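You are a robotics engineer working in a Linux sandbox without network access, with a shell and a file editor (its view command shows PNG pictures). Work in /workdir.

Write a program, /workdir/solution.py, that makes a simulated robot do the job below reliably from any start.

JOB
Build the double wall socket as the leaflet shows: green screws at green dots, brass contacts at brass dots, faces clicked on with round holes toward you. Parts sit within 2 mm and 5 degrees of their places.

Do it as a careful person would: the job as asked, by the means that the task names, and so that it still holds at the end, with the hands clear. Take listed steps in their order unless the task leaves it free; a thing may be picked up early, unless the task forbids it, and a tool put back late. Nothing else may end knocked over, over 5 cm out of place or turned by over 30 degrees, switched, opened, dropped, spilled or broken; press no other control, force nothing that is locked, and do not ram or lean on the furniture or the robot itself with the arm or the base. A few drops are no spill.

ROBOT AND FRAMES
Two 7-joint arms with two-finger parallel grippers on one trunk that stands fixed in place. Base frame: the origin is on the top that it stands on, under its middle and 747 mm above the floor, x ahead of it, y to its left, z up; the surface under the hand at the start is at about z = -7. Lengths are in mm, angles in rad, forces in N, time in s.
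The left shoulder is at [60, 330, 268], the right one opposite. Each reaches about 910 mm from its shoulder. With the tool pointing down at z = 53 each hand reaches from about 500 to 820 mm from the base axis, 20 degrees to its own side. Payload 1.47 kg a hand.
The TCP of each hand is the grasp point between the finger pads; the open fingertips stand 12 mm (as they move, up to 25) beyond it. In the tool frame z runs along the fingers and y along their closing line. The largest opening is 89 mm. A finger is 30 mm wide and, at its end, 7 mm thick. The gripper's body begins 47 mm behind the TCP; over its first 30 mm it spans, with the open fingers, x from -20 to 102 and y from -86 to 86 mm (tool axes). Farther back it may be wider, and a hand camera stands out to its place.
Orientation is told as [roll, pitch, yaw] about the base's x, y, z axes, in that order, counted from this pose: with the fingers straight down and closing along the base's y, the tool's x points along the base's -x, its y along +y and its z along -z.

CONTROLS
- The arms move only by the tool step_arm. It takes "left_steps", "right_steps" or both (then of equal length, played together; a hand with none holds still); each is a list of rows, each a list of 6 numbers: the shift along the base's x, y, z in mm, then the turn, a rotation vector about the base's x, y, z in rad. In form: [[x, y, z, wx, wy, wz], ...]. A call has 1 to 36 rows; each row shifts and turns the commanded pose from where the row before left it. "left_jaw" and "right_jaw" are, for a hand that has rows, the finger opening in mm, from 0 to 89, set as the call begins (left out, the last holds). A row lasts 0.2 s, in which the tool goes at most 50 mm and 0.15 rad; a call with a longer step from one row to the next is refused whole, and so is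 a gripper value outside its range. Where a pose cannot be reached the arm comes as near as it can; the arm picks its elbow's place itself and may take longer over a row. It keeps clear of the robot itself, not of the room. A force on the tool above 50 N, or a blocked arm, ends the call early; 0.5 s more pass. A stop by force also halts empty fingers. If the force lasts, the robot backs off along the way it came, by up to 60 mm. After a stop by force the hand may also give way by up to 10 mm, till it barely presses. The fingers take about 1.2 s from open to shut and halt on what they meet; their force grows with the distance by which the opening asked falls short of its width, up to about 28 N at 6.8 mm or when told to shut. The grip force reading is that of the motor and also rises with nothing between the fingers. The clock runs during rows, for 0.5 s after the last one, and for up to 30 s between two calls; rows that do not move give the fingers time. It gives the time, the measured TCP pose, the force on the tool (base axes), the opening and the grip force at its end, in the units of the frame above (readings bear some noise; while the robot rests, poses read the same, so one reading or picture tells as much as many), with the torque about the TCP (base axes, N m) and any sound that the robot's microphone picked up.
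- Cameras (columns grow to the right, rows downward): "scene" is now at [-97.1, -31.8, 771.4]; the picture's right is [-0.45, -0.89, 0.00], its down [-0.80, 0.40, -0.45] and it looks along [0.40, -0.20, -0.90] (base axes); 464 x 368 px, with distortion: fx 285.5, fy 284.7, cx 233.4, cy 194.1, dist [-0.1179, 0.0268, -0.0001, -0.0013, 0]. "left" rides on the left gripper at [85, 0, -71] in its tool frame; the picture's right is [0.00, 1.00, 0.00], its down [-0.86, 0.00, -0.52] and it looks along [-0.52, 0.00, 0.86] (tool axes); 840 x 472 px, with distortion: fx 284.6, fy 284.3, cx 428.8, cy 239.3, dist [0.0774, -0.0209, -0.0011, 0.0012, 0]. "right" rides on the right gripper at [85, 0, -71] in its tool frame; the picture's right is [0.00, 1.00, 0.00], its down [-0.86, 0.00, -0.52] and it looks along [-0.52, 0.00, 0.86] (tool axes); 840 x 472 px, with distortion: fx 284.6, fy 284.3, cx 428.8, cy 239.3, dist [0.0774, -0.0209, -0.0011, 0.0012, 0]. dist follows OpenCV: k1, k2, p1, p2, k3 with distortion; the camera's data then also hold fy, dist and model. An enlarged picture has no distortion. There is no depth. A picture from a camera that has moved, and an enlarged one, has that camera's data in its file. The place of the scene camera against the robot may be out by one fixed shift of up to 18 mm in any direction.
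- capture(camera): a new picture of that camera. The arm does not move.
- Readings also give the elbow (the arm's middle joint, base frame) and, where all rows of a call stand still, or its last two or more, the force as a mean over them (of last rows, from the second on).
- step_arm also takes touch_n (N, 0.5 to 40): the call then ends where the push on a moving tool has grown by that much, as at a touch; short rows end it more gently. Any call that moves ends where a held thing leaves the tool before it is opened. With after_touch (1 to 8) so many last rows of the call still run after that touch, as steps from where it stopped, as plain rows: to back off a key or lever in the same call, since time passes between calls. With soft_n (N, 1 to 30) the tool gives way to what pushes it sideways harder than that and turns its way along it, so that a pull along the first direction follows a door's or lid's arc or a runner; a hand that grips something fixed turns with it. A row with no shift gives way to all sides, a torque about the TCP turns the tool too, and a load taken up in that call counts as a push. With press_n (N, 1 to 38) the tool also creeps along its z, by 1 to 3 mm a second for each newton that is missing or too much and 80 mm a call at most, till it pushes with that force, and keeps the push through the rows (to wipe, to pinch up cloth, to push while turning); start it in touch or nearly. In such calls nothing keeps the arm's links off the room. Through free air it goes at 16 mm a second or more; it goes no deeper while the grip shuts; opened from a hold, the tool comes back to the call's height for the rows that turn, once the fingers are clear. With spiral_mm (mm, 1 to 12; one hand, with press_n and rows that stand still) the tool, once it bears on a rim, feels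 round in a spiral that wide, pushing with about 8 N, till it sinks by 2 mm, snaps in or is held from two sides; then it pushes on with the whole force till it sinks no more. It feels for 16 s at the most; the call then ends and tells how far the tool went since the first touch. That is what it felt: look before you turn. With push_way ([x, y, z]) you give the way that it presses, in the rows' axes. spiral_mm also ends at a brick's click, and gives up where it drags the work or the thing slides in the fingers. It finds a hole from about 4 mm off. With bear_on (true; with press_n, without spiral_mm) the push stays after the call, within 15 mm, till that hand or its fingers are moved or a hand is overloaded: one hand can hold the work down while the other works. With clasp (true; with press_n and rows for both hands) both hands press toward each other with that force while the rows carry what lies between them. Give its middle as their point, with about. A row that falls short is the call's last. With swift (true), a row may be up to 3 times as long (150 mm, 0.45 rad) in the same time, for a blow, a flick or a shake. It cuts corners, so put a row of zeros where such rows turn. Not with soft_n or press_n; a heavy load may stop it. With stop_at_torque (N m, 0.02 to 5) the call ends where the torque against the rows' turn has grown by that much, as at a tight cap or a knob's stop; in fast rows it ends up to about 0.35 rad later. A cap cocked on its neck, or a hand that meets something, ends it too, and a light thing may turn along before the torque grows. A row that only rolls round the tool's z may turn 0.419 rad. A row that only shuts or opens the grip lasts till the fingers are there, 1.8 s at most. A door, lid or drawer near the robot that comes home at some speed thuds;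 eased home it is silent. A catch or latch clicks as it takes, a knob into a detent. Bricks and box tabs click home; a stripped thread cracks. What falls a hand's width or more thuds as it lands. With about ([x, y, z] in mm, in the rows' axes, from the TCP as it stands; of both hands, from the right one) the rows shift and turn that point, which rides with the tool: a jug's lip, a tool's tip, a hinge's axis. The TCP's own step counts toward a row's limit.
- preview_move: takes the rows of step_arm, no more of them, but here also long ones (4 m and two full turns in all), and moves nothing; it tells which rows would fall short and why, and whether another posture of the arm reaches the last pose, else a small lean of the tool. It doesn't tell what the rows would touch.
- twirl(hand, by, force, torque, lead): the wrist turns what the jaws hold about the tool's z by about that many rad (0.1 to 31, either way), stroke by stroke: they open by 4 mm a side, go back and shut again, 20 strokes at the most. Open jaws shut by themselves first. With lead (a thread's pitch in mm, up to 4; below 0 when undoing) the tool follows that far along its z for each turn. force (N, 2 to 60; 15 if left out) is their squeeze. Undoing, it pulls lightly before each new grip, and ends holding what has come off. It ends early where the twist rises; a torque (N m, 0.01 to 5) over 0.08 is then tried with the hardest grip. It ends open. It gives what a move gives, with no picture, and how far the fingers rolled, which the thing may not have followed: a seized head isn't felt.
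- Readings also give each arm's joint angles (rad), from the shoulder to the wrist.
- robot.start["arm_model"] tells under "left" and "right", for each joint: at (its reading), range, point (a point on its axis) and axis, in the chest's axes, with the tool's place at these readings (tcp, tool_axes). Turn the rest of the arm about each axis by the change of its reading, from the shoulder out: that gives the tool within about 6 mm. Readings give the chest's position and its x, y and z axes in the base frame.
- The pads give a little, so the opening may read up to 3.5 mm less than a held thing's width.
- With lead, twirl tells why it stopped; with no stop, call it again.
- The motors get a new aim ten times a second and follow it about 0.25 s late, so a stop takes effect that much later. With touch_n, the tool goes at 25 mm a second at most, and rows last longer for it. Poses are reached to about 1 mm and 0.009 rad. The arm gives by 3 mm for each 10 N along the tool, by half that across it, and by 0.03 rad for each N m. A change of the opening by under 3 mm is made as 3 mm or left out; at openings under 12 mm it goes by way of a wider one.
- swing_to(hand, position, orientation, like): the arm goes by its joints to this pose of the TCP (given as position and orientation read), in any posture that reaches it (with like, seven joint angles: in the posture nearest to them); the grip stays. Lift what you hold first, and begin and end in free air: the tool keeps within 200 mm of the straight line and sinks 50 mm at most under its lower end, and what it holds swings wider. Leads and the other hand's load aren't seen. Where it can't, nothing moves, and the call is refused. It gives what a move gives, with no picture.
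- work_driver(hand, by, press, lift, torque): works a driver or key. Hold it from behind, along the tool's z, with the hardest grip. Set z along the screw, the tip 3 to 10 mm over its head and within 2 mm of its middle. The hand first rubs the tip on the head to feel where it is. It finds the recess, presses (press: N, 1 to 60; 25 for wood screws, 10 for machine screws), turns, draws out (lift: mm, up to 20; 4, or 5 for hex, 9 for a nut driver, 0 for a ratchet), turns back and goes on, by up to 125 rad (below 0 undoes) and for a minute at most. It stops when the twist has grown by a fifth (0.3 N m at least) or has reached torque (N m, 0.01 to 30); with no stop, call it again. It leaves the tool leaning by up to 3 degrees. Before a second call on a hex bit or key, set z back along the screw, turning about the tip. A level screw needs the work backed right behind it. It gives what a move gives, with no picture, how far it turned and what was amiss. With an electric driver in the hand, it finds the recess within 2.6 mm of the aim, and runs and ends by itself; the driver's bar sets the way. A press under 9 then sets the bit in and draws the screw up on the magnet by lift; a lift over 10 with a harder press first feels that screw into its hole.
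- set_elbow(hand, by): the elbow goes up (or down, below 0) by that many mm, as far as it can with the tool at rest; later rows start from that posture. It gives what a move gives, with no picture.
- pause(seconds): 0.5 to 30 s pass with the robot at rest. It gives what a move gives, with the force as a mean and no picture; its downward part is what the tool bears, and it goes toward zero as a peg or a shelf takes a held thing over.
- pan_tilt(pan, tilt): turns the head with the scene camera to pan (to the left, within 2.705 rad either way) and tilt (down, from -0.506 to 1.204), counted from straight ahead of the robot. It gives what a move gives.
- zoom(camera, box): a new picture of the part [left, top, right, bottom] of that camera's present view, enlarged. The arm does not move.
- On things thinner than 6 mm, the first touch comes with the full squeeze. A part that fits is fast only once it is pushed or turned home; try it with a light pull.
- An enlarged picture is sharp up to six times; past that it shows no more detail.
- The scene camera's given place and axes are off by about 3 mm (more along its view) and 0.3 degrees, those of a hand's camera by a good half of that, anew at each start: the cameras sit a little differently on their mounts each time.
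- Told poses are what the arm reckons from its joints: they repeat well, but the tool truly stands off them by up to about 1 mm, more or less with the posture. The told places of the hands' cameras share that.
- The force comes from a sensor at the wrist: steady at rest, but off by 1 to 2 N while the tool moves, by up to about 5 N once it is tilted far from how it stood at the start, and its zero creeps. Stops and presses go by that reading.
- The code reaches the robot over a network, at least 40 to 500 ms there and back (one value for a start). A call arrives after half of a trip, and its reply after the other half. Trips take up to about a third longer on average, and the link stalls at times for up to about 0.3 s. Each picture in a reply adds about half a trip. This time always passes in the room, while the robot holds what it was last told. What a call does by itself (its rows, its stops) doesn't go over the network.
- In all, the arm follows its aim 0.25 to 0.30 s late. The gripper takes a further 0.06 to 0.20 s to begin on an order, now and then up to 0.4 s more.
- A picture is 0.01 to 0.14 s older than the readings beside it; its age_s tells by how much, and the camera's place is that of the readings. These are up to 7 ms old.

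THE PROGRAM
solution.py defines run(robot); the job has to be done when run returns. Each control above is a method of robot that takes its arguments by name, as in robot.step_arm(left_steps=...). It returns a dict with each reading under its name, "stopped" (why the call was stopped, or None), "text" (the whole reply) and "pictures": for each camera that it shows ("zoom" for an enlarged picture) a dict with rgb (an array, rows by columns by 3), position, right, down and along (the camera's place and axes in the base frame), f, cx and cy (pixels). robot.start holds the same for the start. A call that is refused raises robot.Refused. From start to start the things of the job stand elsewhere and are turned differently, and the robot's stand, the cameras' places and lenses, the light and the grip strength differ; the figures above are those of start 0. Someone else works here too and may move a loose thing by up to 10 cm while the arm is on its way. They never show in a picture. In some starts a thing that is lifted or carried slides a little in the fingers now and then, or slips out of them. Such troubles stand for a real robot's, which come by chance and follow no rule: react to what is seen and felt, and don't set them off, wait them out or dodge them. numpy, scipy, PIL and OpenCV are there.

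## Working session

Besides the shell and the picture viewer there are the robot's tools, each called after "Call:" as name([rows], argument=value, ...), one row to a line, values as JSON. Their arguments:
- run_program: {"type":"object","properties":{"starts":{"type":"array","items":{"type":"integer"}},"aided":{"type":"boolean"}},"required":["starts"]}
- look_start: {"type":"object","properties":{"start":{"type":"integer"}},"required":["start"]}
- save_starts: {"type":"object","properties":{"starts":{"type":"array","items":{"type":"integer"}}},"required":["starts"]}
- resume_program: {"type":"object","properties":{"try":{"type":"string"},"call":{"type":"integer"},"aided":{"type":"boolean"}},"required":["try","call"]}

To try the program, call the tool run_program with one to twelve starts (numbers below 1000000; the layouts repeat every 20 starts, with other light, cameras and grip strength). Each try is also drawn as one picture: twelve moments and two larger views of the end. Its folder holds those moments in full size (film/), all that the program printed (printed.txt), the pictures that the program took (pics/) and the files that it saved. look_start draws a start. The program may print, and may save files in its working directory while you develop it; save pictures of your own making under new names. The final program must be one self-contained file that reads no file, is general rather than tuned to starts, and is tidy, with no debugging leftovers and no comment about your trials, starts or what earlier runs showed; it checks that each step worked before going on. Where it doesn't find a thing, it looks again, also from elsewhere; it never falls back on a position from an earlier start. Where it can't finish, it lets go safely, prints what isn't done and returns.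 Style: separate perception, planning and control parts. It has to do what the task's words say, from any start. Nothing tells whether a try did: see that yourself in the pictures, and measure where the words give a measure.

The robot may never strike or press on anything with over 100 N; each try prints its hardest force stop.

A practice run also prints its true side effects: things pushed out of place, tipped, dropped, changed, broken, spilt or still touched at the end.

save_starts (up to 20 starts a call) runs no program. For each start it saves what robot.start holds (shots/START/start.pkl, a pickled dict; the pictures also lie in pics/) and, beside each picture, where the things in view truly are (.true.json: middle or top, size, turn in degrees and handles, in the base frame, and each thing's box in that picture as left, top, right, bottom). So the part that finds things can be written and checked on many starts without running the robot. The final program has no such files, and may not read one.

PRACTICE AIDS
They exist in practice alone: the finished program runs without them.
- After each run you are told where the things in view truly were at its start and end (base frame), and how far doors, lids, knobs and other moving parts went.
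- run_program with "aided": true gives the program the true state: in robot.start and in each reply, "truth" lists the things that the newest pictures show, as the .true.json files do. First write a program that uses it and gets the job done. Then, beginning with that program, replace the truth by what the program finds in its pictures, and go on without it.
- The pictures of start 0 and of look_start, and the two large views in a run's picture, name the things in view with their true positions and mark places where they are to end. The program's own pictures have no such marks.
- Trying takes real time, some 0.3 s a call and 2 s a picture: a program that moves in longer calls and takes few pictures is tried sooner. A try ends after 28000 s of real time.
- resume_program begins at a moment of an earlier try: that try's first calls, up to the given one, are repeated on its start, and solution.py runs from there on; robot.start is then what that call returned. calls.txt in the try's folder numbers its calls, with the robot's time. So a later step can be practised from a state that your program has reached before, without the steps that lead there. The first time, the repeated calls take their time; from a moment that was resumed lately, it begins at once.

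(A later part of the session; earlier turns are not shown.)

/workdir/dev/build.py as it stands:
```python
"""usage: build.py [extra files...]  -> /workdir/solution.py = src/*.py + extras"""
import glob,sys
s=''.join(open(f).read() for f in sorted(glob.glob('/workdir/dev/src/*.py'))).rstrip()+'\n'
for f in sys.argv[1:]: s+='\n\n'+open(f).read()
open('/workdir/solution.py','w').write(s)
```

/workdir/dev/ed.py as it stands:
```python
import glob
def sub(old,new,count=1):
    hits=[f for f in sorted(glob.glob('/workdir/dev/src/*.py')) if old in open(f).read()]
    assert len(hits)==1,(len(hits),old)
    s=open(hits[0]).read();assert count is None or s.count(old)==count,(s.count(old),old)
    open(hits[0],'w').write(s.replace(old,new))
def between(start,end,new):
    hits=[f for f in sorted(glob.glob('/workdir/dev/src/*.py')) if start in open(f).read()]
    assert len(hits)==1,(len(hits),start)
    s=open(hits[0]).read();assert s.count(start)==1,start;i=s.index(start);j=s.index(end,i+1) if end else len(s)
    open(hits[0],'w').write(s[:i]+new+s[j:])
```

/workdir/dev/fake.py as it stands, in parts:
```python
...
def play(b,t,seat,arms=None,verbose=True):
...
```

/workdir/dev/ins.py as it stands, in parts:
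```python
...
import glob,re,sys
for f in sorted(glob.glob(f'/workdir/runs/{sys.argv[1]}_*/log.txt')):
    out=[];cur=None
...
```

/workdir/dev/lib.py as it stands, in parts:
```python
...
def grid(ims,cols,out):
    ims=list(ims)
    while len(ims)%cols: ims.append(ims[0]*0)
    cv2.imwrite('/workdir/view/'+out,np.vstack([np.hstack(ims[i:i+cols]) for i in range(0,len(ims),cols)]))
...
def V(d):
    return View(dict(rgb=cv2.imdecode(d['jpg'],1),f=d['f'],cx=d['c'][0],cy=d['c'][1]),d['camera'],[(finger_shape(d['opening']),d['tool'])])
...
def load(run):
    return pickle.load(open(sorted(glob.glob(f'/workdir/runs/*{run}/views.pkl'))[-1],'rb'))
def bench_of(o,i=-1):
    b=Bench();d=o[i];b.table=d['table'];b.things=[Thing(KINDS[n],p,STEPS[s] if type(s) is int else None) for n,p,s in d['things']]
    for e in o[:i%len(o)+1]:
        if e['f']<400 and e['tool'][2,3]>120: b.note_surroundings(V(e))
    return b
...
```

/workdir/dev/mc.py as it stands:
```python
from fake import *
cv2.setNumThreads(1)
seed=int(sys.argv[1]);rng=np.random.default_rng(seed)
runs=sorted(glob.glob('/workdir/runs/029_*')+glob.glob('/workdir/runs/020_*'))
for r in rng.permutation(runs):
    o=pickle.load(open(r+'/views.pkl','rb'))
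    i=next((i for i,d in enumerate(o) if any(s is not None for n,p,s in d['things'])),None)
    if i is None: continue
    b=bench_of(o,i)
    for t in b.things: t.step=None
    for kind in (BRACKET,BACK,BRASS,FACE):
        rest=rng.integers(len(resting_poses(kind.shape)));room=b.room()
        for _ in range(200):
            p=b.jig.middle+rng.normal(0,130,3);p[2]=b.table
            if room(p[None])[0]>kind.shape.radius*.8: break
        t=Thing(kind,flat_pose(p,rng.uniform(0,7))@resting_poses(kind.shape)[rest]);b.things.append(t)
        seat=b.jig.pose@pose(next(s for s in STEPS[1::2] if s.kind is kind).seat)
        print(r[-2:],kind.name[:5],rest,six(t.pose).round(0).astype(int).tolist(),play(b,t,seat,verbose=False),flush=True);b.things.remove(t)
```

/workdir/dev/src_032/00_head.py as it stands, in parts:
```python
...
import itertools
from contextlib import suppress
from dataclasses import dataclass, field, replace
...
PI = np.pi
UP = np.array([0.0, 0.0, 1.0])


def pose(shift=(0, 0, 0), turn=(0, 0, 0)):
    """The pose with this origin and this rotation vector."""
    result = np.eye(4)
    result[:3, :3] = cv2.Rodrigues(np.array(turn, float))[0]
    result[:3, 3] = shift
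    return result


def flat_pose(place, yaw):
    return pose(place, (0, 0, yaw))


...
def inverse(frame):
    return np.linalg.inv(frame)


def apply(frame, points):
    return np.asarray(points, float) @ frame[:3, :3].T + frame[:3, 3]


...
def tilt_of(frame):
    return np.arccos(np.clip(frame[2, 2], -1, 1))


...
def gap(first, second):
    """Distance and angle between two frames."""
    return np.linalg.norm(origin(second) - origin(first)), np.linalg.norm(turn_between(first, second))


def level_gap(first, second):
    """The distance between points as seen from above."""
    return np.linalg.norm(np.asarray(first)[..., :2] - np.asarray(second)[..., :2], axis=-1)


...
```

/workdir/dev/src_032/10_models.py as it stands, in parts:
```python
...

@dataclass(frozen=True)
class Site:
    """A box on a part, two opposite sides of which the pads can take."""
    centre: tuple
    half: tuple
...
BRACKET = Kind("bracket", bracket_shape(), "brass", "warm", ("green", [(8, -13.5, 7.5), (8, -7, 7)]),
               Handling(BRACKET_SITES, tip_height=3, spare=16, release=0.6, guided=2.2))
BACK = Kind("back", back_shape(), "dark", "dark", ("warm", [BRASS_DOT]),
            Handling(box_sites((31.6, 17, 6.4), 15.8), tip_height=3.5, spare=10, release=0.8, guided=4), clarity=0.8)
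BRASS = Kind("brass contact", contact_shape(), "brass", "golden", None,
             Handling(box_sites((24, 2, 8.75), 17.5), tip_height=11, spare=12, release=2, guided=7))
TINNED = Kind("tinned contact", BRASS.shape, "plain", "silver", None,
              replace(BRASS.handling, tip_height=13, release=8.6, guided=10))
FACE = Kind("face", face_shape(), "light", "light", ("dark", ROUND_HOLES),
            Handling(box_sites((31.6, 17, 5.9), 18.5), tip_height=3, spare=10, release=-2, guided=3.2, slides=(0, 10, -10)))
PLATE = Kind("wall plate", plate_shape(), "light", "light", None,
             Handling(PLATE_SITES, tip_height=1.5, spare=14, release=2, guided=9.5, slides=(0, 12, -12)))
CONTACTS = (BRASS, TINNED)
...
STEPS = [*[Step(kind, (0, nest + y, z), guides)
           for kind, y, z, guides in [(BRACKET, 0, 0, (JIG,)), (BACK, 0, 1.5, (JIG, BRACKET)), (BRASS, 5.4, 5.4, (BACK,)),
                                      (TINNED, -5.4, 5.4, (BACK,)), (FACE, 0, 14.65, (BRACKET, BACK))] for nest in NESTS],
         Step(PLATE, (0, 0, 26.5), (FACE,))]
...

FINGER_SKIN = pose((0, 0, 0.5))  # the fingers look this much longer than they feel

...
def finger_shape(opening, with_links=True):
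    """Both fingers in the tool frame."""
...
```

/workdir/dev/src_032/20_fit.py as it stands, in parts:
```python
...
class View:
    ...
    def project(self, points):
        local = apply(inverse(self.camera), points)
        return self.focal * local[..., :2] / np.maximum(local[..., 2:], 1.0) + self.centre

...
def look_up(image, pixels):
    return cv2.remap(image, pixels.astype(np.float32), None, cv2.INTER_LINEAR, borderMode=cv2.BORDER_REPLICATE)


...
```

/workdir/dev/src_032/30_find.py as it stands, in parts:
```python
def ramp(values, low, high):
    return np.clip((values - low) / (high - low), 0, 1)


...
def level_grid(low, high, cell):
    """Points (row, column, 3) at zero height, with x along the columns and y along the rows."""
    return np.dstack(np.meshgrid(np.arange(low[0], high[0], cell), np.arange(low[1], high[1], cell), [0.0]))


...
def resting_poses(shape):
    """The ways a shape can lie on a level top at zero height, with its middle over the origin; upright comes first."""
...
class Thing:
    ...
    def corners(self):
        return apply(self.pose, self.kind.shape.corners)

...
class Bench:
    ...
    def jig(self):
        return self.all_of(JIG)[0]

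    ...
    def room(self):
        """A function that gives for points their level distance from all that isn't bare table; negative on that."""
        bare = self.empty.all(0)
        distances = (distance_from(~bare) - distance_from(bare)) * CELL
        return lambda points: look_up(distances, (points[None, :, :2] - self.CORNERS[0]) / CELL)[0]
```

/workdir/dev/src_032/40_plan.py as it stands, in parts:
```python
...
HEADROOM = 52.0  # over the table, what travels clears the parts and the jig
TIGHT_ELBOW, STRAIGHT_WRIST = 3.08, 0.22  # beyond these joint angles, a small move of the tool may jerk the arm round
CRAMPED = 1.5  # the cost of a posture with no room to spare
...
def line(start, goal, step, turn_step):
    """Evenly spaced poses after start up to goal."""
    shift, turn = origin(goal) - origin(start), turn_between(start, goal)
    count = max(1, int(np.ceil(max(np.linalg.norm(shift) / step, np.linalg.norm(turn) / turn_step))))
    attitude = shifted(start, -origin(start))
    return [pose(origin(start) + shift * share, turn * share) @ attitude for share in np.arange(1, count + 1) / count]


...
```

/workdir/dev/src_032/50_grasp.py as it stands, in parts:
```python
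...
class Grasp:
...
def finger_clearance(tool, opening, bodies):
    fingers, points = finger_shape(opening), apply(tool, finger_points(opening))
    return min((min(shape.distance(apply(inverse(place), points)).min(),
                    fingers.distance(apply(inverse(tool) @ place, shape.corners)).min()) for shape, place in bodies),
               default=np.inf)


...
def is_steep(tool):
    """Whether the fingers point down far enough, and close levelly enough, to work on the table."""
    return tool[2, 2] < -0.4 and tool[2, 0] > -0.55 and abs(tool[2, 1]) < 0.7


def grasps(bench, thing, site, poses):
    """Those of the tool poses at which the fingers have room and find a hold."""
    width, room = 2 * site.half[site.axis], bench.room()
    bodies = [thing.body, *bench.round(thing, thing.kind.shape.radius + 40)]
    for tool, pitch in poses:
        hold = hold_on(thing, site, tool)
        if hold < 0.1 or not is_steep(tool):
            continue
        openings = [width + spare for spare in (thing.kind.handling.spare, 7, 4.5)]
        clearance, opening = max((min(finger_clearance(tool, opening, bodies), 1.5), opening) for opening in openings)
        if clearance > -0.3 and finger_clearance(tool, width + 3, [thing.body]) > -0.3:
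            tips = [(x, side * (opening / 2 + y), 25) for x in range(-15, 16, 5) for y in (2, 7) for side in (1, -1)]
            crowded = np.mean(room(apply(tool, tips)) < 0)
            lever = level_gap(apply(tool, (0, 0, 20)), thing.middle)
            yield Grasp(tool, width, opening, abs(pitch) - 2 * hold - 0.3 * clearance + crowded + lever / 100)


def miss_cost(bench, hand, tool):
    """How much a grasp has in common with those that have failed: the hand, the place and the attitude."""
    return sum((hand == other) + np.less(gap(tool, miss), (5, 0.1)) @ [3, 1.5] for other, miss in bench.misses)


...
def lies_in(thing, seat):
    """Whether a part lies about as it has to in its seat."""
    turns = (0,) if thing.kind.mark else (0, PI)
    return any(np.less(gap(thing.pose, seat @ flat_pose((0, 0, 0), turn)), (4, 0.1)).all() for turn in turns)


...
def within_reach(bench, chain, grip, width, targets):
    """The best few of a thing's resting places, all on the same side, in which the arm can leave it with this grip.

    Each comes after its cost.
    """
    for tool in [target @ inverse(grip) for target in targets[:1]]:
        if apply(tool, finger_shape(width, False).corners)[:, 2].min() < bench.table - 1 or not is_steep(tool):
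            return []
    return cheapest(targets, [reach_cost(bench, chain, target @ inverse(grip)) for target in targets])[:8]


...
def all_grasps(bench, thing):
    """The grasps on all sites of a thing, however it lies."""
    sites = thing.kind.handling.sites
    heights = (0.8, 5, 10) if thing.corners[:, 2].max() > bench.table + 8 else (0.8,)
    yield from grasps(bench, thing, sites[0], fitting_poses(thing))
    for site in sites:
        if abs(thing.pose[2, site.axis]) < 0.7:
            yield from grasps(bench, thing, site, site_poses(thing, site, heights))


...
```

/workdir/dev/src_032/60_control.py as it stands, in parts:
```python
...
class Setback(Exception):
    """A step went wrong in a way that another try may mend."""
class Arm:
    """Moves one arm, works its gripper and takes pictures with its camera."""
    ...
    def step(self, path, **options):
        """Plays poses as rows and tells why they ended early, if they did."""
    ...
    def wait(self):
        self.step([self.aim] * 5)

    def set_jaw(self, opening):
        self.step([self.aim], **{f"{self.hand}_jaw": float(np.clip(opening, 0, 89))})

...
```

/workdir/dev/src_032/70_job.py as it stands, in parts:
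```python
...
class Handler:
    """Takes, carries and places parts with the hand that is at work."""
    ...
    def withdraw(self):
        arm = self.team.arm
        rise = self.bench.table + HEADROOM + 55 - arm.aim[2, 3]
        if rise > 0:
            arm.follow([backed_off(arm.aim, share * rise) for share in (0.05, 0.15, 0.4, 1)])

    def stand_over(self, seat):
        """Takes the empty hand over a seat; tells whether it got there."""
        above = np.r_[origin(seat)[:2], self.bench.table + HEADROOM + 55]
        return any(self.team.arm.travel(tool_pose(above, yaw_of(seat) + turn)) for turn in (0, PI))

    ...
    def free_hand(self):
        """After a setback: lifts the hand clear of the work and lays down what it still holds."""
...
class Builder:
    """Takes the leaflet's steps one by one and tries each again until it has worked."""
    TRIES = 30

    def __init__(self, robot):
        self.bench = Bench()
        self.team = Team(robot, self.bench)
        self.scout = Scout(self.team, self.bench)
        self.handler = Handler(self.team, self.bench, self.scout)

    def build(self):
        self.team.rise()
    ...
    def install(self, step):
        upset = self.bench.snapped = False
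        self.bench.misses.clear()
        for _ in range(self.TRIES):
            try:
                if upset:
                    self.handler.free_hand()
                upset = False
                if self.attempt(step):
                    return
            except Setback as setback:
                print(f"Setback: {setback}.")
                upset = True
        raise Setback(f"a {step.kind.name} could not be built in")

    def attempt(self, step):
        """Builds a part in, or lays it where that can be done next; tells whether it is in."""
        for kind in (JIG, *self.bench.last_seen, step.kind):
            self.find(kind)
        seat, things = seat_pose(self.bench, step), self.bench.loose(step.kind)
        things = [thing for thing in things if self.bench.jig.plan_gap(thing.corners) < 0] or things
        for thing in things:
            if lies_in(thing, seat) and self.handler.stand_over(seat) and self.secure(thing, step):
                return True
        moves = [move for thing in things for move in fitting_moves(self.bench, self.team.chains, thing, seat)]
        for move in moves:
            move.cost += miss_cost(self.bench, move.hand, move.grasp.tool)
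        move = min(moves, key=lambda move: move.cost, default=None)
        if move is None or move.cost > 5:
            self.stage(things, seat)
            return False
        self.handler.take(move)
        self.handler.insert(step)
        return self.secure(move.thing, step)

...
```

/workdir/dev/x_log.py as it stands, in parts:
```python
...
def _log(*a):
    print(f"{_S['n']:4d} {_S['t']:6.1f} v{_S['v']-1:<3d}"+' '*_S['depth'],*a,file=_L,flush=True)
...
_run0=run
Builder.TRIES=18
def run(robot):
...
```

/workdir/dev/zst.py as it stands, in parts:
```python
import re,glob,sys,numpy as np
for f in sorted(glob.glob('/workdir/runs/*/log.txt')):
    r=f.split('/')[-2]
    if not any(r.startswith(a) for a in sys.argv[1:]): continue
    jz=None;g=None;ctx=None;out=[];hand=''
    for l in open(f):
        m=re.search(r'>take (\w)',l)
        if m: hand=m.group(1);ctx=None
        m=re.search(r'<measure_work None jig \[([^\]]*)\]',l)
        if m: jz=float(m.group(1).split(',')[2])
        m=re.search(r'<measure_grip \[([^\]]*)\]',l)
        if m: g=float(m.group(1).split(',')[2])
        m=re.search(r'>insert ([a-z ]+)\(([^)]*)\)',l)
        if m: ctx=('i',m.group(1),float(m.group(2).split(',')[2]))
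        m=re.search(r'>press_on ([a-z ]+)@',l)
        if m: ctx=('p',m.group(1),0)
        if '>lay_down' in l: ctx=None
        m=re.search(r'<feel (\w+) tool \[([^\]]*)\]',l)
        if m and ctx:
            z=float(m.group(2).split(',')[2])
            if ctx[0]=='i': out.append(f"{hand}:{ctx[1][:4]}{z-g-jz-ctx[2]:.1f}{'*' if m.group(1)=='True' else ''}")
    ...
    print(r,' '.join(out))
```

```bash
cd /workdir/dev; cat > e.py <<'EOF'
from ed import *
sub("FINGER_SKIN = pose((0, 0, 0.5))  # the fingers look this much longer than they feel","FINGER_SKIN = pose((0, 0, -1.0))  # the fingers look this much shorter than they feel")
sub("tip_height=3, spare=16","tip_height=2, spare=16")
sub("tip_height=3.5, spare=10","tip_height=2.5, spare=10")
sub("tip_height=11, spare=12, release=2,","tip_height=10, spare=12, release=4,")
sub("tip_height=13, release=8.6","tip_height=11.5, release=8.6")
sub("tip_height=3, spare=10, release=-2","tip_height=2, spare=10, release=-2")
sub("tip_height=1.5, spare=14","tip_height=0.6, spare=14")
sub("heights = (0.8, 5, 10) if thing.corners[:, 2].max() > bench.table + 8 else (0.8,)","heights = (0.8, 5, 10) if np.ptp(thing.corners[:, 2]) > 8 else (-0.2,)")
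between('''        if clearance > -0.3 and finger_clearance''','''def miss_cost''','''        sweep = min(finger_clearance(tool, width + spare, [thing.body]) for spare in (3, 7)) if clearance > -0.3 else -1
        if sweep > -0.3:
            tips = [(x, side * (opening / 2 + y), 25) for x in range(-15, 16, 5) for y in (2, 7) for side in (1, -1)]
            crowded = np.mean(room(apply(tool, tips)) < 0) - 0.3 * clearance + ramp(sweep, 1.3, 0)
            lever = level_gap(apply(tool, (0, 0, 20)), thing.middle)
            yield Grasp(tool, width, opening, abs(pitch) - 2 * hold + crowded + lever / 100)


''')
sub('''        rise = self.bench.table + HEADROOM + 55 - arm.aim[2, 3]
''','''        rise = self.bench.table + (OVERVIEW if arm.aim[2, 2] < -0.98 else HEADROOM + 20) - arm.aim[2, 3]
''')
sub("self.bench.table + HEADROOM + 55]","self.bench.table + OVERVIEW]")
sub('''TIGHT_ELBOW, STRAIGHT''','''OVERVIEW = 107.0  # from this TCP height over the table, the camera sees the jig past the fingers
TIGHT_ELBOW, STRAIGHT''')
between('''        upset = self.bench.snapped = False''','''    def attempt''','''        upset = self.bench.snapped = False
        self.bench.misses.clear()
        setbacks = Counter()
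        for _ in range(self.TRIES):
            try:
                if upset:
                    self.handler.free_hand()
                upset = False
                if self.attempt(step):
                    return
            except Setback as setback:
                print(f"Setback: {setback}.")
                upset = True
                setbacks[str(setback)] += 1
                if max(setbacks.values()) > self.REPEATS:
                    break
        raise Setback(f"a {step.kind.name} could not be built in")

''')
sub("    TRIES = 30\n","    TRIES = 30  # for each step\n    REPEATS = 9  # of one and the same setback\n")
sub("from contextlib","from collections import Counter\nfrom contextlib")
EOF
python3 e.py; grep -n "heights = " src/50*; sed -i 's/^Builder.TRIES=18/Builder.TRIES=24;Builder.REPEATS=6/' x_log.py
```

```text
190:    heights = (0.8, 5, 10) if np.ptp(thing.corners[:, 2]) > 8 else (-0.2,)
```

```bash
cd /workdir/dev; python3 -c "
from ed import *
sub('else (-0.2,)','else (-0.1, 0.8)')"; python3 build.py x_log.py; export OMP_NUM_THREADS=1 OPENBLAS_NUM_THREADS=1; nohup nice python3 mc.py 2 > mc2.txt 2>&1 &
```

```text
(no output)
```

Call:
run_program(starts=[101,102,110,111,112,113,115,117,118,119])

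```text
start 101: the program ran to its end; ended at 708 s after 378 calls; force stops 0; side effects: none; picture: runs/035_start101/film.png
truly, at the start (base frame, mm): socket bracket middle [154.0, 151.0, 7.0], turned 34.0 degrees; socket back middle [422.0, -50.0, 5.0], turned 25.0 degrees; brass contact middle [208.0, -121.0, 12.0], turned -4.0 degrees; tinned contact middle [203.0, -181.0, 12.0], turned -4.0 degrees; socket bracket middle [219.0, 255.0, 7.0], turned 178.0 degrees; socket back middle [459.0, 371.0, 5.0], turned -78.0 degrees; brass contact middle [206.0, -151.0, 12.0], turned -4.0 degrees; tinned contact middle [201.0, -211.0, 12.0], turned -4.0 degrees; wall plate middle [307.0, -186.0, 17.0], turned -85.0 degrees; socket face middle [70.0, -225.0, 6.0], turned 151.0 degrees; socket face middle [440.0, 180.0, 6.0], turned 57.0 degrees; leaflet middle [589.0, 15.0, 129.0], turned -95.0 degrees
truly, at the end (base frame, mm): socket back middle [247.0, 4.0, 18.0], turned -4.0 degrees; socket back middle [252.0, 57.0, 18.0], turned -5.0 degrees; wall plate middle [249.0, 31.0, 38.0], turned -95.0 degrees; socket face middle [247.0, 4.0, 32.0], turned -4.0 degrees; socket face middle [252.0, 57.0, 32.0], turned -5.0 degrees; zinc bracket middle [336.0, -678.0, 7.0], turned -10.0 degrees; zinc bracket middle [323.0, -852.0, 7.0], turned 170.0 degrees; bare zinc bracket middle [347.0, -598.0, 7.0], turned -1.0 degrees
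Setback: the right hand finds no way to a bracket.
Setback: the right hand finds no way to a bracket.
The double wall socket is built.
calls 378 views 77 real 598 cpu 30

start 102: the program ran to its end; ended at 798 s after 408 calls; force stops 0; side effects: none; picture: runs/035_start102/film.png
truly, at the start (base frame, mm): socket bracket middle [194.0, 91.0, 5.0], turned -29.0 degrees; socket back middle [429.0, -163.0, 3.0], turned 173.0 degrees; brass contact middle [242.0, -185.0, 10.0], turned -11.0 degrees; tinned contact middle [231.0, -244.0, 10.0], turned -11.0 degrees; socket bracket middle [385.0, 123.0, 5.0], turned 159.0 degrees; socket back middle [430.0, -30.0, 3.0], turned 74.0 degrees; brass contact middle [236.0, -214.0, 10.0], turned -11.0 degrees; tinned contact middle [225.0, -273.0, 10.0], turned -11.0 degrees; wall plate middle [144.0, -171.0, -2.0], turned 74.0 degrees; socket face middle [186.0, -365.0, 4.0], turned -32.0 degrees; socket face middle [172.0, 5.0, 4.0], turned 51.0 degrees; leaflet middle [588.0, -214.0, 127.0], turned -102.0 degrees; zinc bracket middle [361.0, -509.0, 5.0], turned 3.0 degrees; zinc bracket middle [241.0, -501.0, 5.0], turned 71.0 degrees; zinc bracket middle [349.0, -599.0, 5.0], turned 177.0 degrees
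truly, at the end (base frame, mm): socket back middle [308.0, -13.0, 16.0], turned -11.0 degrees; brass contact middle [309.0, -7.0, 21.0], turned 169.0 degrees; tinned contact middle [307.0, -18.0, 21.0], turned 168.0 degrees; socket bracket middle [308.0, -13.0, 17.0], turned -11.0 degrees; socket back middle [297.0, -64.0, 16.0], turned -11.0 degrees; brass contact middle [299.0, -59.0, 21.0], turned 168.0 degrees; tinned contact middle [296.0, -69.0, 21.0], turned 169.0 degrees; wall plate middle [302.0, -39.0, 36.0], turned -101.0 degrees; socket face middle [297.0, -64.0, 31.0], turned -11.0 degrees; socket face middle [308.0, -13.0, 31.0], turned -11.0 degrees; zinc bracket middle [303.0, -753.0, 5.0], turned -17.0 degrees; bare zinc bracket middle [323.0, -675.0, 5.0], turned -8.0 degrees; zinc bracket middle [161.0, -490.0, 5.0], turned -95.0 degrees; zinc bracket middle [241.0, -501.0, 5.0], turned 71.0 degrees; zinc bracket middle [349.0, -599.0, 5.0], turned 177.0 degrees
Setback: the left hand finds no way to a tinned contact.
The double wall socket is built.
calls 408 views 80 real 696 cpu 38

start 110: the program ran to its end; ended at 671 s after 405 calls; force stops 0; side effects: none; picture: runs/035_start110/film.png
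truly, at the start (base frame, mm): socket bracket middle [289.0, 355.0, 1.0], turned 15.0 degrees; socket back middle [415.0, 334.0, -1.0], turned -38.0 degrees; brass contact middle [252.0, 29.0, 6.0], turned -5.0 degrees; tinned contact middle [246.0, -30.0, 6.0], turned -5.0 degrees; socket bracket middle [245.0, 461.0, 1.0], turned 173.0 degrees; socket back middle [327.0, 585.0, -1.0], turned 108.0 degrees; brass contact middle [249.0, 0.0, 6.0], turned -5.0 degrees; tinned contact middle [243.0, -60.0, 6.0], turned -5.0 degrees; wall plate middle [171.0, -188.0, 7.0], turned -130.0 degrees; socket face middle [350.0, -193.0, 0.0], turned 77.0 degrees; socket face middle [398.0, 545.0, 0.0], turned -117.0 degrees; leaflet middle [595.0, 104.0, 124.0], turned -95.0 degrees
truly, at the end (base frame, mm): socket bracket middle [299.0, 207.0, 13.0], turned -5.0 degrees; socket back middle [293.0, 155.0, 13.0], turned -5.0 degrees; socket bracket middle [294.0, 155.0, 13.0], turned -5.0 degrees; socket back middle [298.0, 208.0, 13.0], turned -5.0 degrees; wall plate middle [295.0, 181.0, 33.0], turned -95.0 degrees; socket face middle [293.0, 155.0, 27.0], turned -5.0 degrees; socket face middle [298.0, 208.0, 27.0], turned -5.0 degrees; zinc bracket middle [355.0, -703.0, 1.0], turned 169.0 degrees; zinc bracket middle [358.0, -784.0, 1.0], turned -15.0 degrees
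Setback: stopped in row 18 (left hand): the held thing left the tool; the commanded pose is now the measured one.
Setback: stopped in row 12 (left hand): the held thing left the tool; the commanded pose is now the measured one.
The double wall socket is built.
calls 405 views 97 real 607 cpu 36

start 111: the program ran to its end; ended at 881 s after 473 calls; force stops 0; side effects: none; picture: runs/035_start111/film.png
truly, at the start (base frame, mm): socket bracket middle [146.0, 201.0, 8.0], turned 39.0 degrees; socket back middle [382.0, 433.0, 6.0], turned 137.0 degrees; brass contact middle [254.0, -94.0, 13.0], turned 3.0 degrees; tinned contact middle [258.0, -154.0, 13.0], turned 3.0 degrees; socket bracket middle [335.0, 301.0, 8.0], turned 180.0 degrees; socket back middle [369.0, 147.0, 6.0], turned 126.0 degrees; brass contact middle [256.0, -124.0, 13.0], turned 3.0 degrees; tinned contact middle [260.0, -184.0, 13.0], turned 3.0 degrees; wall plate middle [269.0, -320.0, 12.0], turned -107.0 degrees; socket face middle [353.0, -242.0, 7.0], turned 6.0 degrees; socket face middle [206.0, 395.0, 7.0], turned 131.0 degrees; leaflet middle [588.0, 136.0, 130.0], turned -89.0 degrees; zinc bracket middle [401.0, -364.0, 8.0], turned 28.0 degrees
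truly, at the end (base frame, mm): socket back middle [273.0, 89.0, 19.0], turned 3.0 degrees; brass contact middle [275.0, 42.0, 24.0], turned 4.0 degrees; socket bracket middle [273.0, 89.0, 20.0], turned 3.0 degrees; socket back middle [276.0, 37.0, 19.0], turned 4.0 degrees; brass contact middle [272.0, 94.0, 24.0], turned 4.0 degrees; wall plate middle [274.0, 62.0, 39.0], turned 93.0 degrees; socket face middle [273.0, 89.0, 33.0], turned 3.0 degrees; socket face middle [276.0, 37.0, 33.0], turned 4.0 degrees
Setback: the right hand finds no way to a bracket.
Setback: stopped in row 6 (left hand): the held thing left the tool; the commanded pose is now the measured one.
The double wall socket is built.
calls 473 views 106 real 761 cpu 52

start 112: the program ran to its end; ended at 564 s after 368 calls; force stops 0; side effects: none; picture: runs/035_start112/film.png
truly, at the start (base frame, mm): socket bracket middle [383.0, 338.0, 4.0], turned -5.0 degrees; socket back middle [461.0, 397.0, 2.0], turned 18.0 degrees; brass contact middle [275.0, 73.0, 9.0], turned -9.0 degrees; tinned contact middle [266.0, 14.0, 9.0], turned -9.0 degrees; socket bracket middle [355.0, 459.0, 4.0], turned -154.0 degrees; brass contact middle [270.0, 44.0, 9.0], turned -9.0 degrees; tinned contact middle [261.0, -16.0, 9.0], turned -9.0 degrees; wall plate middle [199.0, -123.0, 9.0], turned -35.0 degrees; socket face middle [423.0, -141.0, 3.0], turned -102.0 degrees; socket face middle [291.0, 583.0, 3.0], turned -178.0 degrees; leaflet middle [658.0, 175.0, 127.0], turned -98.0 degrees; zinc bracket middle [273.0, -216.0, 4.0], turned 70.0 degrees; zinc bracket middle [407.0, -246.0, 4.0], turned 5.0 degrees
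truly, at the end (base frame, mm): socket bracket middle [325.0, 195.0, 16.0], turned -9.0 degrees; socket back middle [334.0, 247.0, 16.0], turned -9.0 degrees; socket bracket middle [333.0, 248.0, 16.0], turned -9.0 degrees; socket back middle [325.0, 195.0, 16.0], turned -9.0 degrees; wall plate middle [329.0, 221.0, 35.0], turned -99.0 degrees; socket face middle [334.0, 247.0, 30.0], turned -9.0 degrees; socket face middle [325.0, 195.0, 30.0], turned -9.0 degrees; zinc bracket middle [187.0, -870.0, 4.0], turned -107.0 degrees; zinc bracket middle [328.0, -745.0, 4.0], turned -19.0 degrees; zinc bracket middle [331.0, -665.0, 4.0], turned 165.0 degrees; bare zinc bracket middle [311.0, -823.0, 4.0], turned 162.0 degrees
Setback: a back is no longer where it was.
The double wall socket is built.
calls 368 views 101 real 531 cpu 34

start 113: the program ran to its end; ended at 656 s after 390 calls; force stops 0; side effects: none; picture: runs/035_start113/film.png
truly, at the start (base frame, mm): socket bracket middle [201.0, 334.0, 6.0], turned -9.0 degrees; socket back middle [488.0, 200.0, 4.0], turned -82.0 degrees; brass contact middle [268.0, 89.0, 11.0], turned -13.0 degrees; socket bracket middle [340.0, 411.0, 6.0], turned -160.0 degrees; socket back middle [480.0, 289.0, 4.0], turned 15.0 degrees; brass contact middle [261.0, 60.0, 11.0], turned -13.0 degrees; wall plate middle [318.0, -129.0, 17.0], turned -59.0 degrees; socket face middle [72.0, 123.0, 5.0], turned -129.0 degrees; socket face middle [507.0, 418.0, 5.0], turned -174.0 degrees; leaflet middle [647.0, 165.0, 128.0], turned -104.0 degrees; zinc bracket middle [404.0, -217.0, 6.0], turned 1.0 degrees; zinc bracket middle [284.0, -205.0, 6.0], turned 69.0 degrees; zinc bracket middle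 [205.0, -191.0, 6.0], turned -97.0 degrees
truly, at the end (base frame, mm): socket bracket middle [327.0, 208.0, 18.0], turned -13.0 degrees; socket back middle [327.0, 208.0, 17.0], turned -14.0 degrees; brass contact middle [329.0, 213.0, 22.0], turned 166.0 degrees; socket bracket middle [341.0, 258.0, 18.0], turned -13.0 degrees; socket back middle [341.0, 258.0, 17.0], turned -14.0 degrees; brass contact middle [343.0, 263.0, 22.0], turned 166.0 degrees; wall plate middle [334.0, 233.0, 37.0], turned -105.0 degrees; socket face middle [341.0, 258.0, 32.0], turned -14.0 degrees; socket face middle [327.0, 208.0, 32.0], turned -14.0 degrees; zinc bracket middle [107.0, -844.0, 6.0], turned -111.0 degrees; zinc bracket middle [258.0, -731.0, 6.0], turned -23.0 degrees; bare zinc bracket middle [234.0, -808.0, 6.0], turned 158.0 degrees; zinc bracket middle [266.0, -651.0, 6.0], turned 161.0 degrees
Setback: the right hand finds no way to a bracket.
Setback: the right hand finds no way to a bracket.
The double wall socket is built.
calls 390 views 75 real 576 cpu 30

start 115: the program ran to its end; ended at 696 s after 409 calls; force stops 0; side effects: none; picture: runs/035_start115/film.png
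truly, at the start (base frame, mm): socket bracket middle [244.0, 313.0, 7.0], turned 31.0 degrees; socket back middle [361.0, 293.0, 5.0], turned -4.0 degrees; brass contact middle [267.0, 42.0, 12.0], turned -11.0 degrees; socket bracket middle [337.0, 388.0, 7.0], turned 176.0 degrees; socket back middle [490.0, 364.0, 5.0], turned 8.0 degrees; wall plate middle [196.0, -148.0, 19.0], turned 29.0 degrees; socket face middle [219.0, -126.0, 6.0], turned -20.0 degrees; leaflet middle [622.0, 49.0, 129.0], turned -107.0 degrees; zinc bracket middle [317.0, -223.0, 7.0], turned 7.0 degrees
truly, at the end (base frame, mm): socket bracket middle [322.0, 163.0, 19.0], turned -11.0 degrees; socket back middle [332.0, 214.0, 18.0], turned -11.0 degrees; socket bracket middle [332.0, 214.0, 19.0], turned -12.0 degrees; socket back middle [321.0, 163.0, 18.0], turned -12.0 degrees; wall plate middle [326.0, 189.0, 38.0], turned -102.0 degrees; socket face middle [332.0, 214.0, 33.0], turned -11.0 degrees; socket face middle [321.0, 163.0, 33.0], turned -12.0 degrees; zinc bracket middle [292.0, -697.0, 7.0], turned 163.0 degrees; zinc bracket middle [286.0, -778.0, 7.0], turned -21.0 degrees; zinc bracket middle [140.0, -896.0, 7.0], turned -109.0 degrees; bare zinc bracket middle [265.0, -855.0, 7.0], turned 160.0 degrees
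Setback: a back is no longer where it was.
The double wall socket is built.
calls 409 views 101 real 617 cpu 39

start 117: the program ran to its end; ended at 616 s after 362 calls; force stops 0; side effects: none; picture: runs/035_start117/film.png
truly, at the start (base frame, mm): socket bracket middle [199.0, 53.0, 4.0], turned -14.0 degrees; socket back middle [187.0, -169.0, 2.0], turned 131.0 degrees; brass contact middle [315.0, -234.0, 9.0], turned 7.0 degrees; tinned contact middle [322.0, -293.0, 9.0], turned 7.0 degrees; socket bracket middle [257.0, 202.0, 4.0], turned -174.0 degrees; socket back middle [388.0, 94.0, 2.0], turned -77.0 degrees; brass contact middle [318.0, -264.0, 9.0], turned 7.0 degrees; tinned contact middle [326.0, -323.0, 9.0], turned 7.0 degrees; wall plate middle [464.0, -54.0, -4.0], turned -174.0 degrees; socket face middle [520.0, -435.0, 3.0], turned -3.0 degrees; socket face middle [142.0, 228.0, 3.0], turned 52.0 degrees; leaflet middle [656.0, -31.0, 126.0], turned -82.0 degrees
truly, at the end (base frame, mm): socket back middle [329.0, -103.0, 15.0], turned 7.0 degrees; brass contact middle [329.0, -97.0, 20.0], turned 7.0 degrees; tinned contact middle [330.0, -108.0, 20.0], turned 7.0 degrees; socket back middle [322.0, -51.0, 15.0], turned 7.0 degrees; brass contact middle [321.0, -45.0, 20.0], turned 7.0 degrees; wall plate middle [326.0, -77.0, 35.0], turned 98.0 degrees; socket face middle [322.0, -51.0, 30.0], turned 8.0 degrees; socket face middle [329.0, -103.0, 30.0], turned 7.0 degrees
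Setback: a face is no longer where it was.
The double wall socket is built.
calls 362 views 78 real 540 cpu 24

start 118: the program ran to its end; ended at 683 s after 387 calls; force stops 0; side effects: none; picture: runs/035_start118/film.png
truly, at the start (base frame, mm): socket bracket middle [250.0, 67.0, 3.0], turned -23.0 degrees; socket back middle [144.0, -42.0, 1.0], turned 165.0 degrees; brass contact middle [268.0, -220.0, 8.0], turned -4.0 degrees; tinned contact middle [263.0, -280.0, 8.0], turned -4.0 degrees; socket bracket middle [398.0, 176.0, 3.0], turned -152.0 degrees; socket back middle [143.0, 244.0, 1.0], turned 140.0 degrees; brass contact middle [265.0, -250.0, 8.0], turned -4.0 degrees; tinned contact middle [261.0, -310.0, 8.0], turned -4.0 degrees; wall plate middle [441.0, 26.0, 2.0], turned 174.0 degrees; socket face middle [335.0, -418.0, 2.0], turned 102.0 degrees; socket face middle [421.0, 295.0, 2.0], turned -44.0 degrees; leaflet middle [638.0, -101.0, 126.0], turned -96.0 degrees
truly, at the end (base frame, mm): socket bracket middle [307.0, -93.0, 15.0], turned -4.0 degrees; brass contact middle [307.0, -88.0, 20.0], turned 176.0 degrees; tinned contact middle [309.0, -47.0, 20.0], turned 176.0 degrees; socket bracket middle [311.0, -41.0, 15.0], turned -4.0 degrees; socket back middle [307.0, -94.0, 15.0], turned -4.0 degrees; brass contact middle [310.0, -35.0, 20.0], turned 176.0 degrees; tinned contact middle [307.0, -99.0, 20.0], turned 176.0 degrees; wall plate middle [308.0, -68.0, 34.0], turned 86.0 degrees; socket face middle [307.0, -94.0, 29.0], turned -4.0 degrees; socket face middle [310.0, -41.0, 29.0], turned -4.0 degrees; zinc bracket middle [224.0, -532.0, 3.0], turned -88.0 degrees; zinc bracket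 middle [304.0, -533.0, 3.0], turned 78.0 degrees
Setback: stopped in row 18 (right hand): the held thing left the tool; the commanded pose is now the measured one.
Setback: stopped in row 4 (right hand): the held thing left the tool; the commanded pose is now the measured one.
The double wall socket is built.
calls 387 views 81 real 600 cpu 37

start 119: the program ran to its end; ended at 850 s after 502 calls; force stops 0; side effects: none; picture: runs/035_start119/film.png
truly, at the start (base frame, mm): socket bracket middle [186.0, 13.0, 0.0], turned 8.0 degrees; socket back middle [455.0, 167.0, -2.0], turned -22.0 degrees; brass contact middle [289.0, -267.0, 5.0], turned 4.0 degrees; tinned contact middle [293.0, -327.0, 5.0], turned 4.0 degrees; socket bracket middle [397.0, 97.0, 0.0], turned -175.0 degrees; socket back middle [177.0, -152.0, -2.0], turned -17.0 degrees; brass contact middle [291.0, -297.0, 5.0], turned 4.0 degrees; tinned contact middle [295.0, -356.0, 5.0], turned 4.0 degrees; wall plate middle [437.0, -180.0, -7.0], turned -96.0 degrees; socket face middle [416.0, -452.0, -1.0], turned 170.0 degrees; socket face middle [271.0, 243.0, -1.0], turned -163.0 degrees; leaflet middle [632.0, -64.0, 123.0], turned -83.0 degrees; zinc bracket middle [488.0, -550.0, 0.0], turned 18.0 degrees; zinc bracket middle [369.0, -572.0, 0.0], turned 86.0 degrees; zinc bracket middle [289.0, -582.0, 0.0], turned -80.0 degrees; zinc bracket middle [498.0, -639.0, 0.0], turned -168.0 degrees
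truly, at the end (base frame, mm): socket back middle [308.0, -84.0, 12.0], turned 4.0 degrees; socket bracket middle [308.0, -84.0, 12.0], turned 4.0 degrees; socket back middle [312.0, -136.0, 12.0], turned 4.0 degrees; wall plate middle [309.0, -110.0, 32.0], turned 94.0 degrees; socket face middle [312.0, -136.0, 26.0], turned 3.0 degrees; socket face middle [308.0, -84.0, 26.0], turned 4.0 degrees; zinc bracket middle [289.0, -582.0, 0.0], turned -80.0 degrees
Setback: a bracket is no longer where it was.
Setback: stopped in row 4 (left hand): the held thing left the tool; the commanded pose is now the measured one.
Setback: stopped in row 8 (left hand): the held thing left the tool; the commanded pose is now the measured one.
Setback: stopped in row 4 (left hand): the held thing left the tool; the commanded pose is now the measured one.
Setback: stopped in row 4 (left hand): the held thing left the tool; the commanded pose is now the measured one.
Setback: stopped in row 7 (right hand): the held thing left the tool; the commanded pose is now the measured one.
The double wall socket is built.
calls 502 views 109 real 699 cpu 46
```

```bash
cd /workdir/dev; rm -rf src_032; cp -r src src_035; python3 zst.py 035 | cut -c1-180; wc -l mc2.txt; grep -v " fit " mc2.txt | cut -c1-150; cat > ends.py <<'EOF'
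from lib import *
ims=[]
for r in sorted(glob.glob(f'/workdir/runs/{sys.argv[1]}_*')):
    o=pickle.load(open(r+'/views.pkl','rb'))
    i=max(i for i,d in enumerate(o) if sum(s is not None for n,p,s in d['things'])==7)
    for k in (i,len(o)-1):
        v=V(o[k]);J=next(p for n,p,s in o[k]['things'] if n=='jig')
        g=level_grid((-64,-64),(64,64),.5)[:,:, [1,0,2]]*[-1,-1,1]+UP*(20 if k==i else 31)
        im=look_up(v.rgb,v.project(apply(J,g)))[...,::-1].astype(np.uint8).copy();cv2.putText(im,r.split('start')[1],(3,15),0,.5,(0,255,255),1);ims.append(im)
grid(ims[0:10:2]+ims[1:10:2]+ims[10::2]+ims[11::2],5,'a.png')
EOF
python3 ends.py 035
```

```text
035_start101 r:brac0.4 l:brac0.8 l:back1.0 l:back0.6 l:bras4.0 l:bras3.7 l:tinn8.9 l:tinn7.6 l:face1.2 P1.2 l:face1.3 P1.2 l:wall6.0 PP0.3
035_start102 l:brac1.3 l:brac0.6 l:back0.3 l:back0.7 l:bras3.8 l:bras3.5 l:tinn8.5 r:tinn8.4 r:face5.5 r:face1.3 P1.3 r:face1.2 P1.3 r:wall6.1 PP0.5
035_start110 r:brac0.5 l:brac0.9 l:back0.8 l:back1.3 l:bras4.1 l:bras4.6 l:tinn8.5 l:tinn8.7 l:face1.6 P1.5 r:face1.3 P1.4 l:wall6.5 PP1.1
035_start111 l:brac0.8 r:brac0.8 l:back1.1 l:back0.8 l:bras4.0 l:bras3.8 l:tinn8.5 r:tinn8.4 r:face5.6 r:face1.0 P0.6 r:face1.4 P0.7 r:wall5.5 PP-0.2
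035_start112 l:brac0.7 l:brac1.4 l:back0.6 l:back15.0 l:bras3.6 l:bras3.7 l:tinn8.9 l:tinn8.7 l:face5.5 P0.7 l:face1.6 P1.0 l:wall6.1 PP-0.0
035_start113 l:brac1.1 l:brac1.4 l:back0.7 l:back1.2 l:bras3.9 l:bras3.6 l:tinn8.8 l:tinn8.4 r:face1.1 P1.2 l:face1.3 P1.2 l:wall6.0 PP0.2
035_start115 l:brac0.6 r:brac0.2 r:back1.2 l:back0.6 l:bras4.5 l:bras3.8 l:tinn8.9 l:tinn8.4 l:face1.1 P1.1 l:face1.6 P1.3 l:wall6.0 PP0.2
035_start117 r:brac0.3 r:brac0.6 r:back0.6 l:back1.0 l:bras4.1 l:bras3.9 l:tinn8.3 l:tinn7.9 r:face1.3 P1.1 r:face1.6 P1.1 r:wall6.0 PP0.1
035_start118 l:brac0.7 l:brac0.9 l:back1.2 l:bras3.5 l:bras3.4 l:tinn8.2 l:tinn7.7 l:face1.5 P0.8 r:face1.1 P0.9 r:wall6.4 PP0.4
035_start119 l:brac0.6 r:brac0.6 r:back1.0 l:back0.3 r:bras3.6 l:bras4.0 r:tinn8.8 l:tinn8.4 r:face1.8 P1.1 r:face1.7 P1.1 r:wall6.2 PP0.5
63 mc2.txt
<sys>:0: UserWarning: Gimbal lock detected. Setting third angle to zero since it is not possible to uniquely determine all angles.
60 brass 2 [318, -306, 7, -180, 0, -140]  | l w4 p0 c12.9 t180  | l w4 p0 c11.9 t180  | l w4 p0 c11.9 t180  | l w4 p0 c11.9 t180  | l w4 p0 c11.9 t180
92 brass 2 [111, 193, 11, 180, 0, 3]  | l w4 p35 c8.1 t180  | l w4 p0 c11.9 t180  | l w4 p0 c11.9 t180  | l w4 p0 c11.9 t180  | l w4 p0 c11.9 t180  | 
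83 brass 2 [91, -27, 10, 180, 0, 110]  | r w48 p0 c7.5 t180  | r w4 p0 c12.0 t180  | r w4 p0 c12.0 t180  | r w4 p0 c12.0 t180  | r w4 p0 c12.0 t180  |
```

View /workdir/view/a.png

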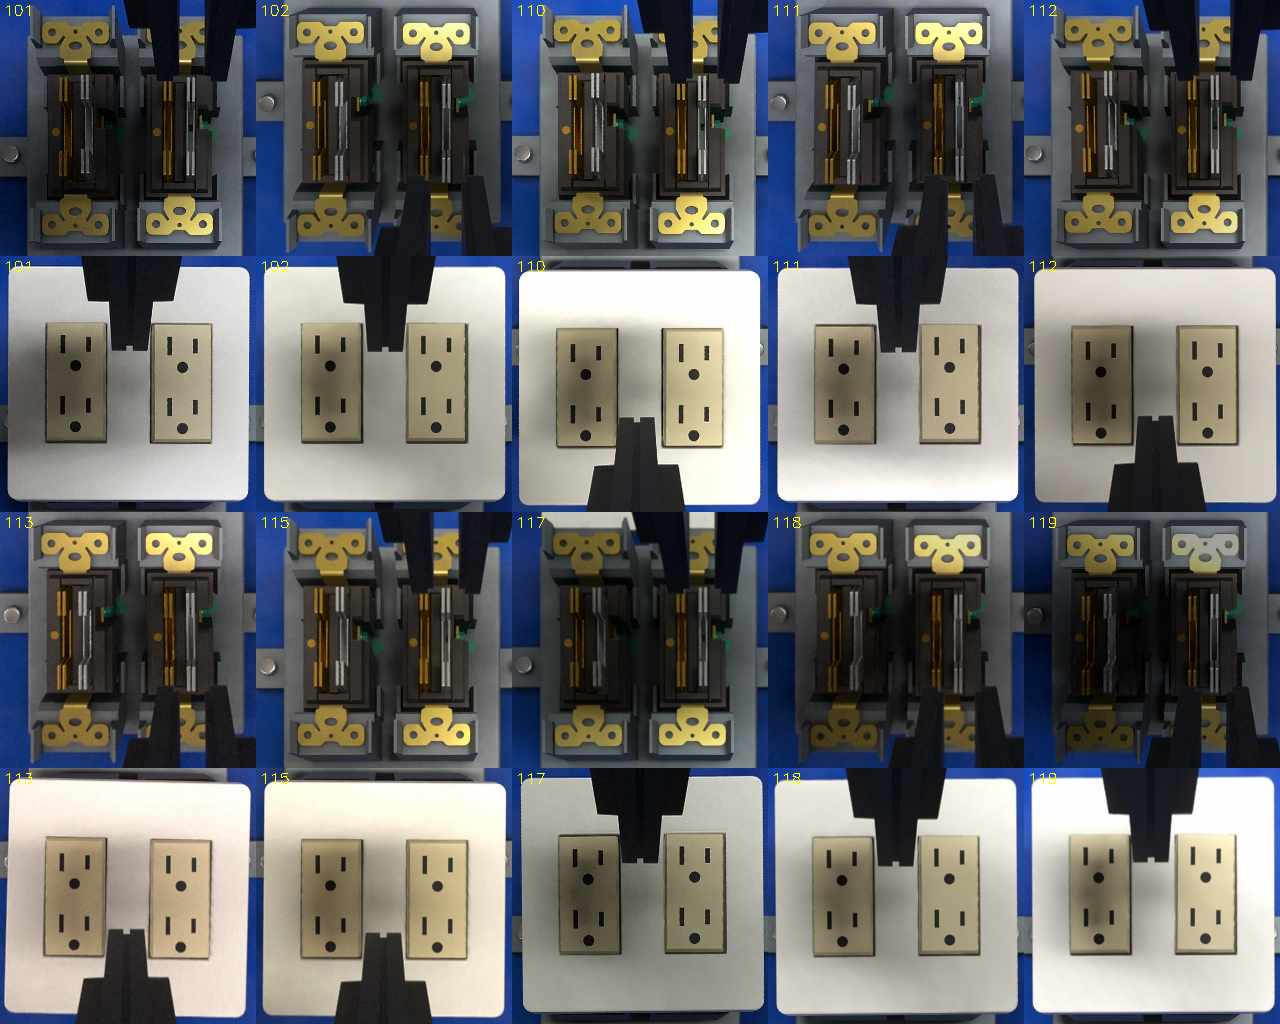

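```bash
cd /workdir/dev; cat > e.py <<'EOF'
from ed import *
sub('''    for tool in [target @ inverse(grip) for target in targets[:1]]:
        if apply(tool, finger_shape(width, False).corners)[:, 2].min() < bench.table - 1 or not is_steep(tool):
            return []
''','''    for target in targets[:1]:
        tool = target @ inverse(grip)
        fall = bench.table - apply(tool, finger_shape(width, False).corners)[:, 2].min()
        if fall > (1 if tilt_of(target) < 0.1 else 5) or not is_steep(tool):
            return []
''')
sub('''        for thing in things:
            if lies_in(''','''        for thing in things:
            if not thing.kind.mark and thing.pose[:3, 0] @ seat[:3, 0] < 0:
                thing.pose = thing.pose @ HALF_TURN
            if lies_in(''')
between('''    turns = (0,) if thing.kind.mark''','''

@dataclass
class Move''','''    return np.less(gap(thing.pose, seat), (4, 0.1)).all()
''')
sub('''UP = np.array([0.0, 0.0, 1.0])
''','''UP = np.array([0.0, 0.0, 1.0])
HALF_TURN = np.diag([-1.0, -1.0, 1.0, 1.0])
''')
EOF
python3 e.py
cat > x_slip.py <<'EOF'
# ---- stress harness: lets parts fall on their way (development only)
_H={'on':False,'n':0,'rng':None}
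_co0=Handler.carry_over
def _co(self,targets):
    _H['on']=_H['n']<9 and _H['rng'].random()<.42
    try: return _co0(self,targets)
    finally: _H['on']=False
Handler.carry_over=_co
_fo0=Arm.follow
def _fo(self,path,step=35.,turn_step=.14):
    if not _H['on']: return _fo0(self,path,step,turn_step)
    _H['on']=False;_H['n']+=1;r=_H['rng']
    P=[t for a,b in zip([self.aim,*path],path) for t in line(a,b,step,turn_step)];k=r.integers(1,len(P)+1)
    self.step(P[:k]);self.step((P[k:]+P[-1:]*3)[:3],**{self.hand+'_jaw':float(min(89,self.opening+16))});self.wait();self.set_jaw(0)
    _log('SLIP');raise Setback(f'test drop {_H["n"]}')
Arm.follow=_fo
_run1=run
def run(robot):
    _H['rng']=np.random.default_rng(int(abs(robot.start['left_position'][0]*10+robot.start['pictures']['scene']['position'][0]*1000)))
    import builtins;p=builtins.print
    globals()['print']=lambda *a,**k: None if 'file' not in k and str(a[0]).startswith('Setback') else p(*a,**k)
    _run1(robot)
EOF
cat > t.py <<'EOF'
from fake import *
o=load('035_start101');i=next(i for i,d in enumerate(o) if any(s is not None for n,p,s in d['things']));b=bench_of(o,i)
t=Thing(BRASS,flat_pose((360,90,b.table),.5)@resting_poses(BRASS.shape)[2]);b.things.append(t)
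print(play(b,t,b.jig.pose@pose(STEPS[4].seat),verbose=False))
EOF
python3 t.py; python3 build.py x_log.py x_slip.py
```

```text
 | l w4 p0 c12.3 t180  | r w4 p0 c12.0 t180  | r w4 p0 c12.0 t180  | r w4 p0 c12.0 t180  | r w4 p0 c12.0 t180  | r w4 p0 c12.0 t180  | r w4 p0 c12.0 t180  | r w4 p0 c12.0 t180  LOOP
```

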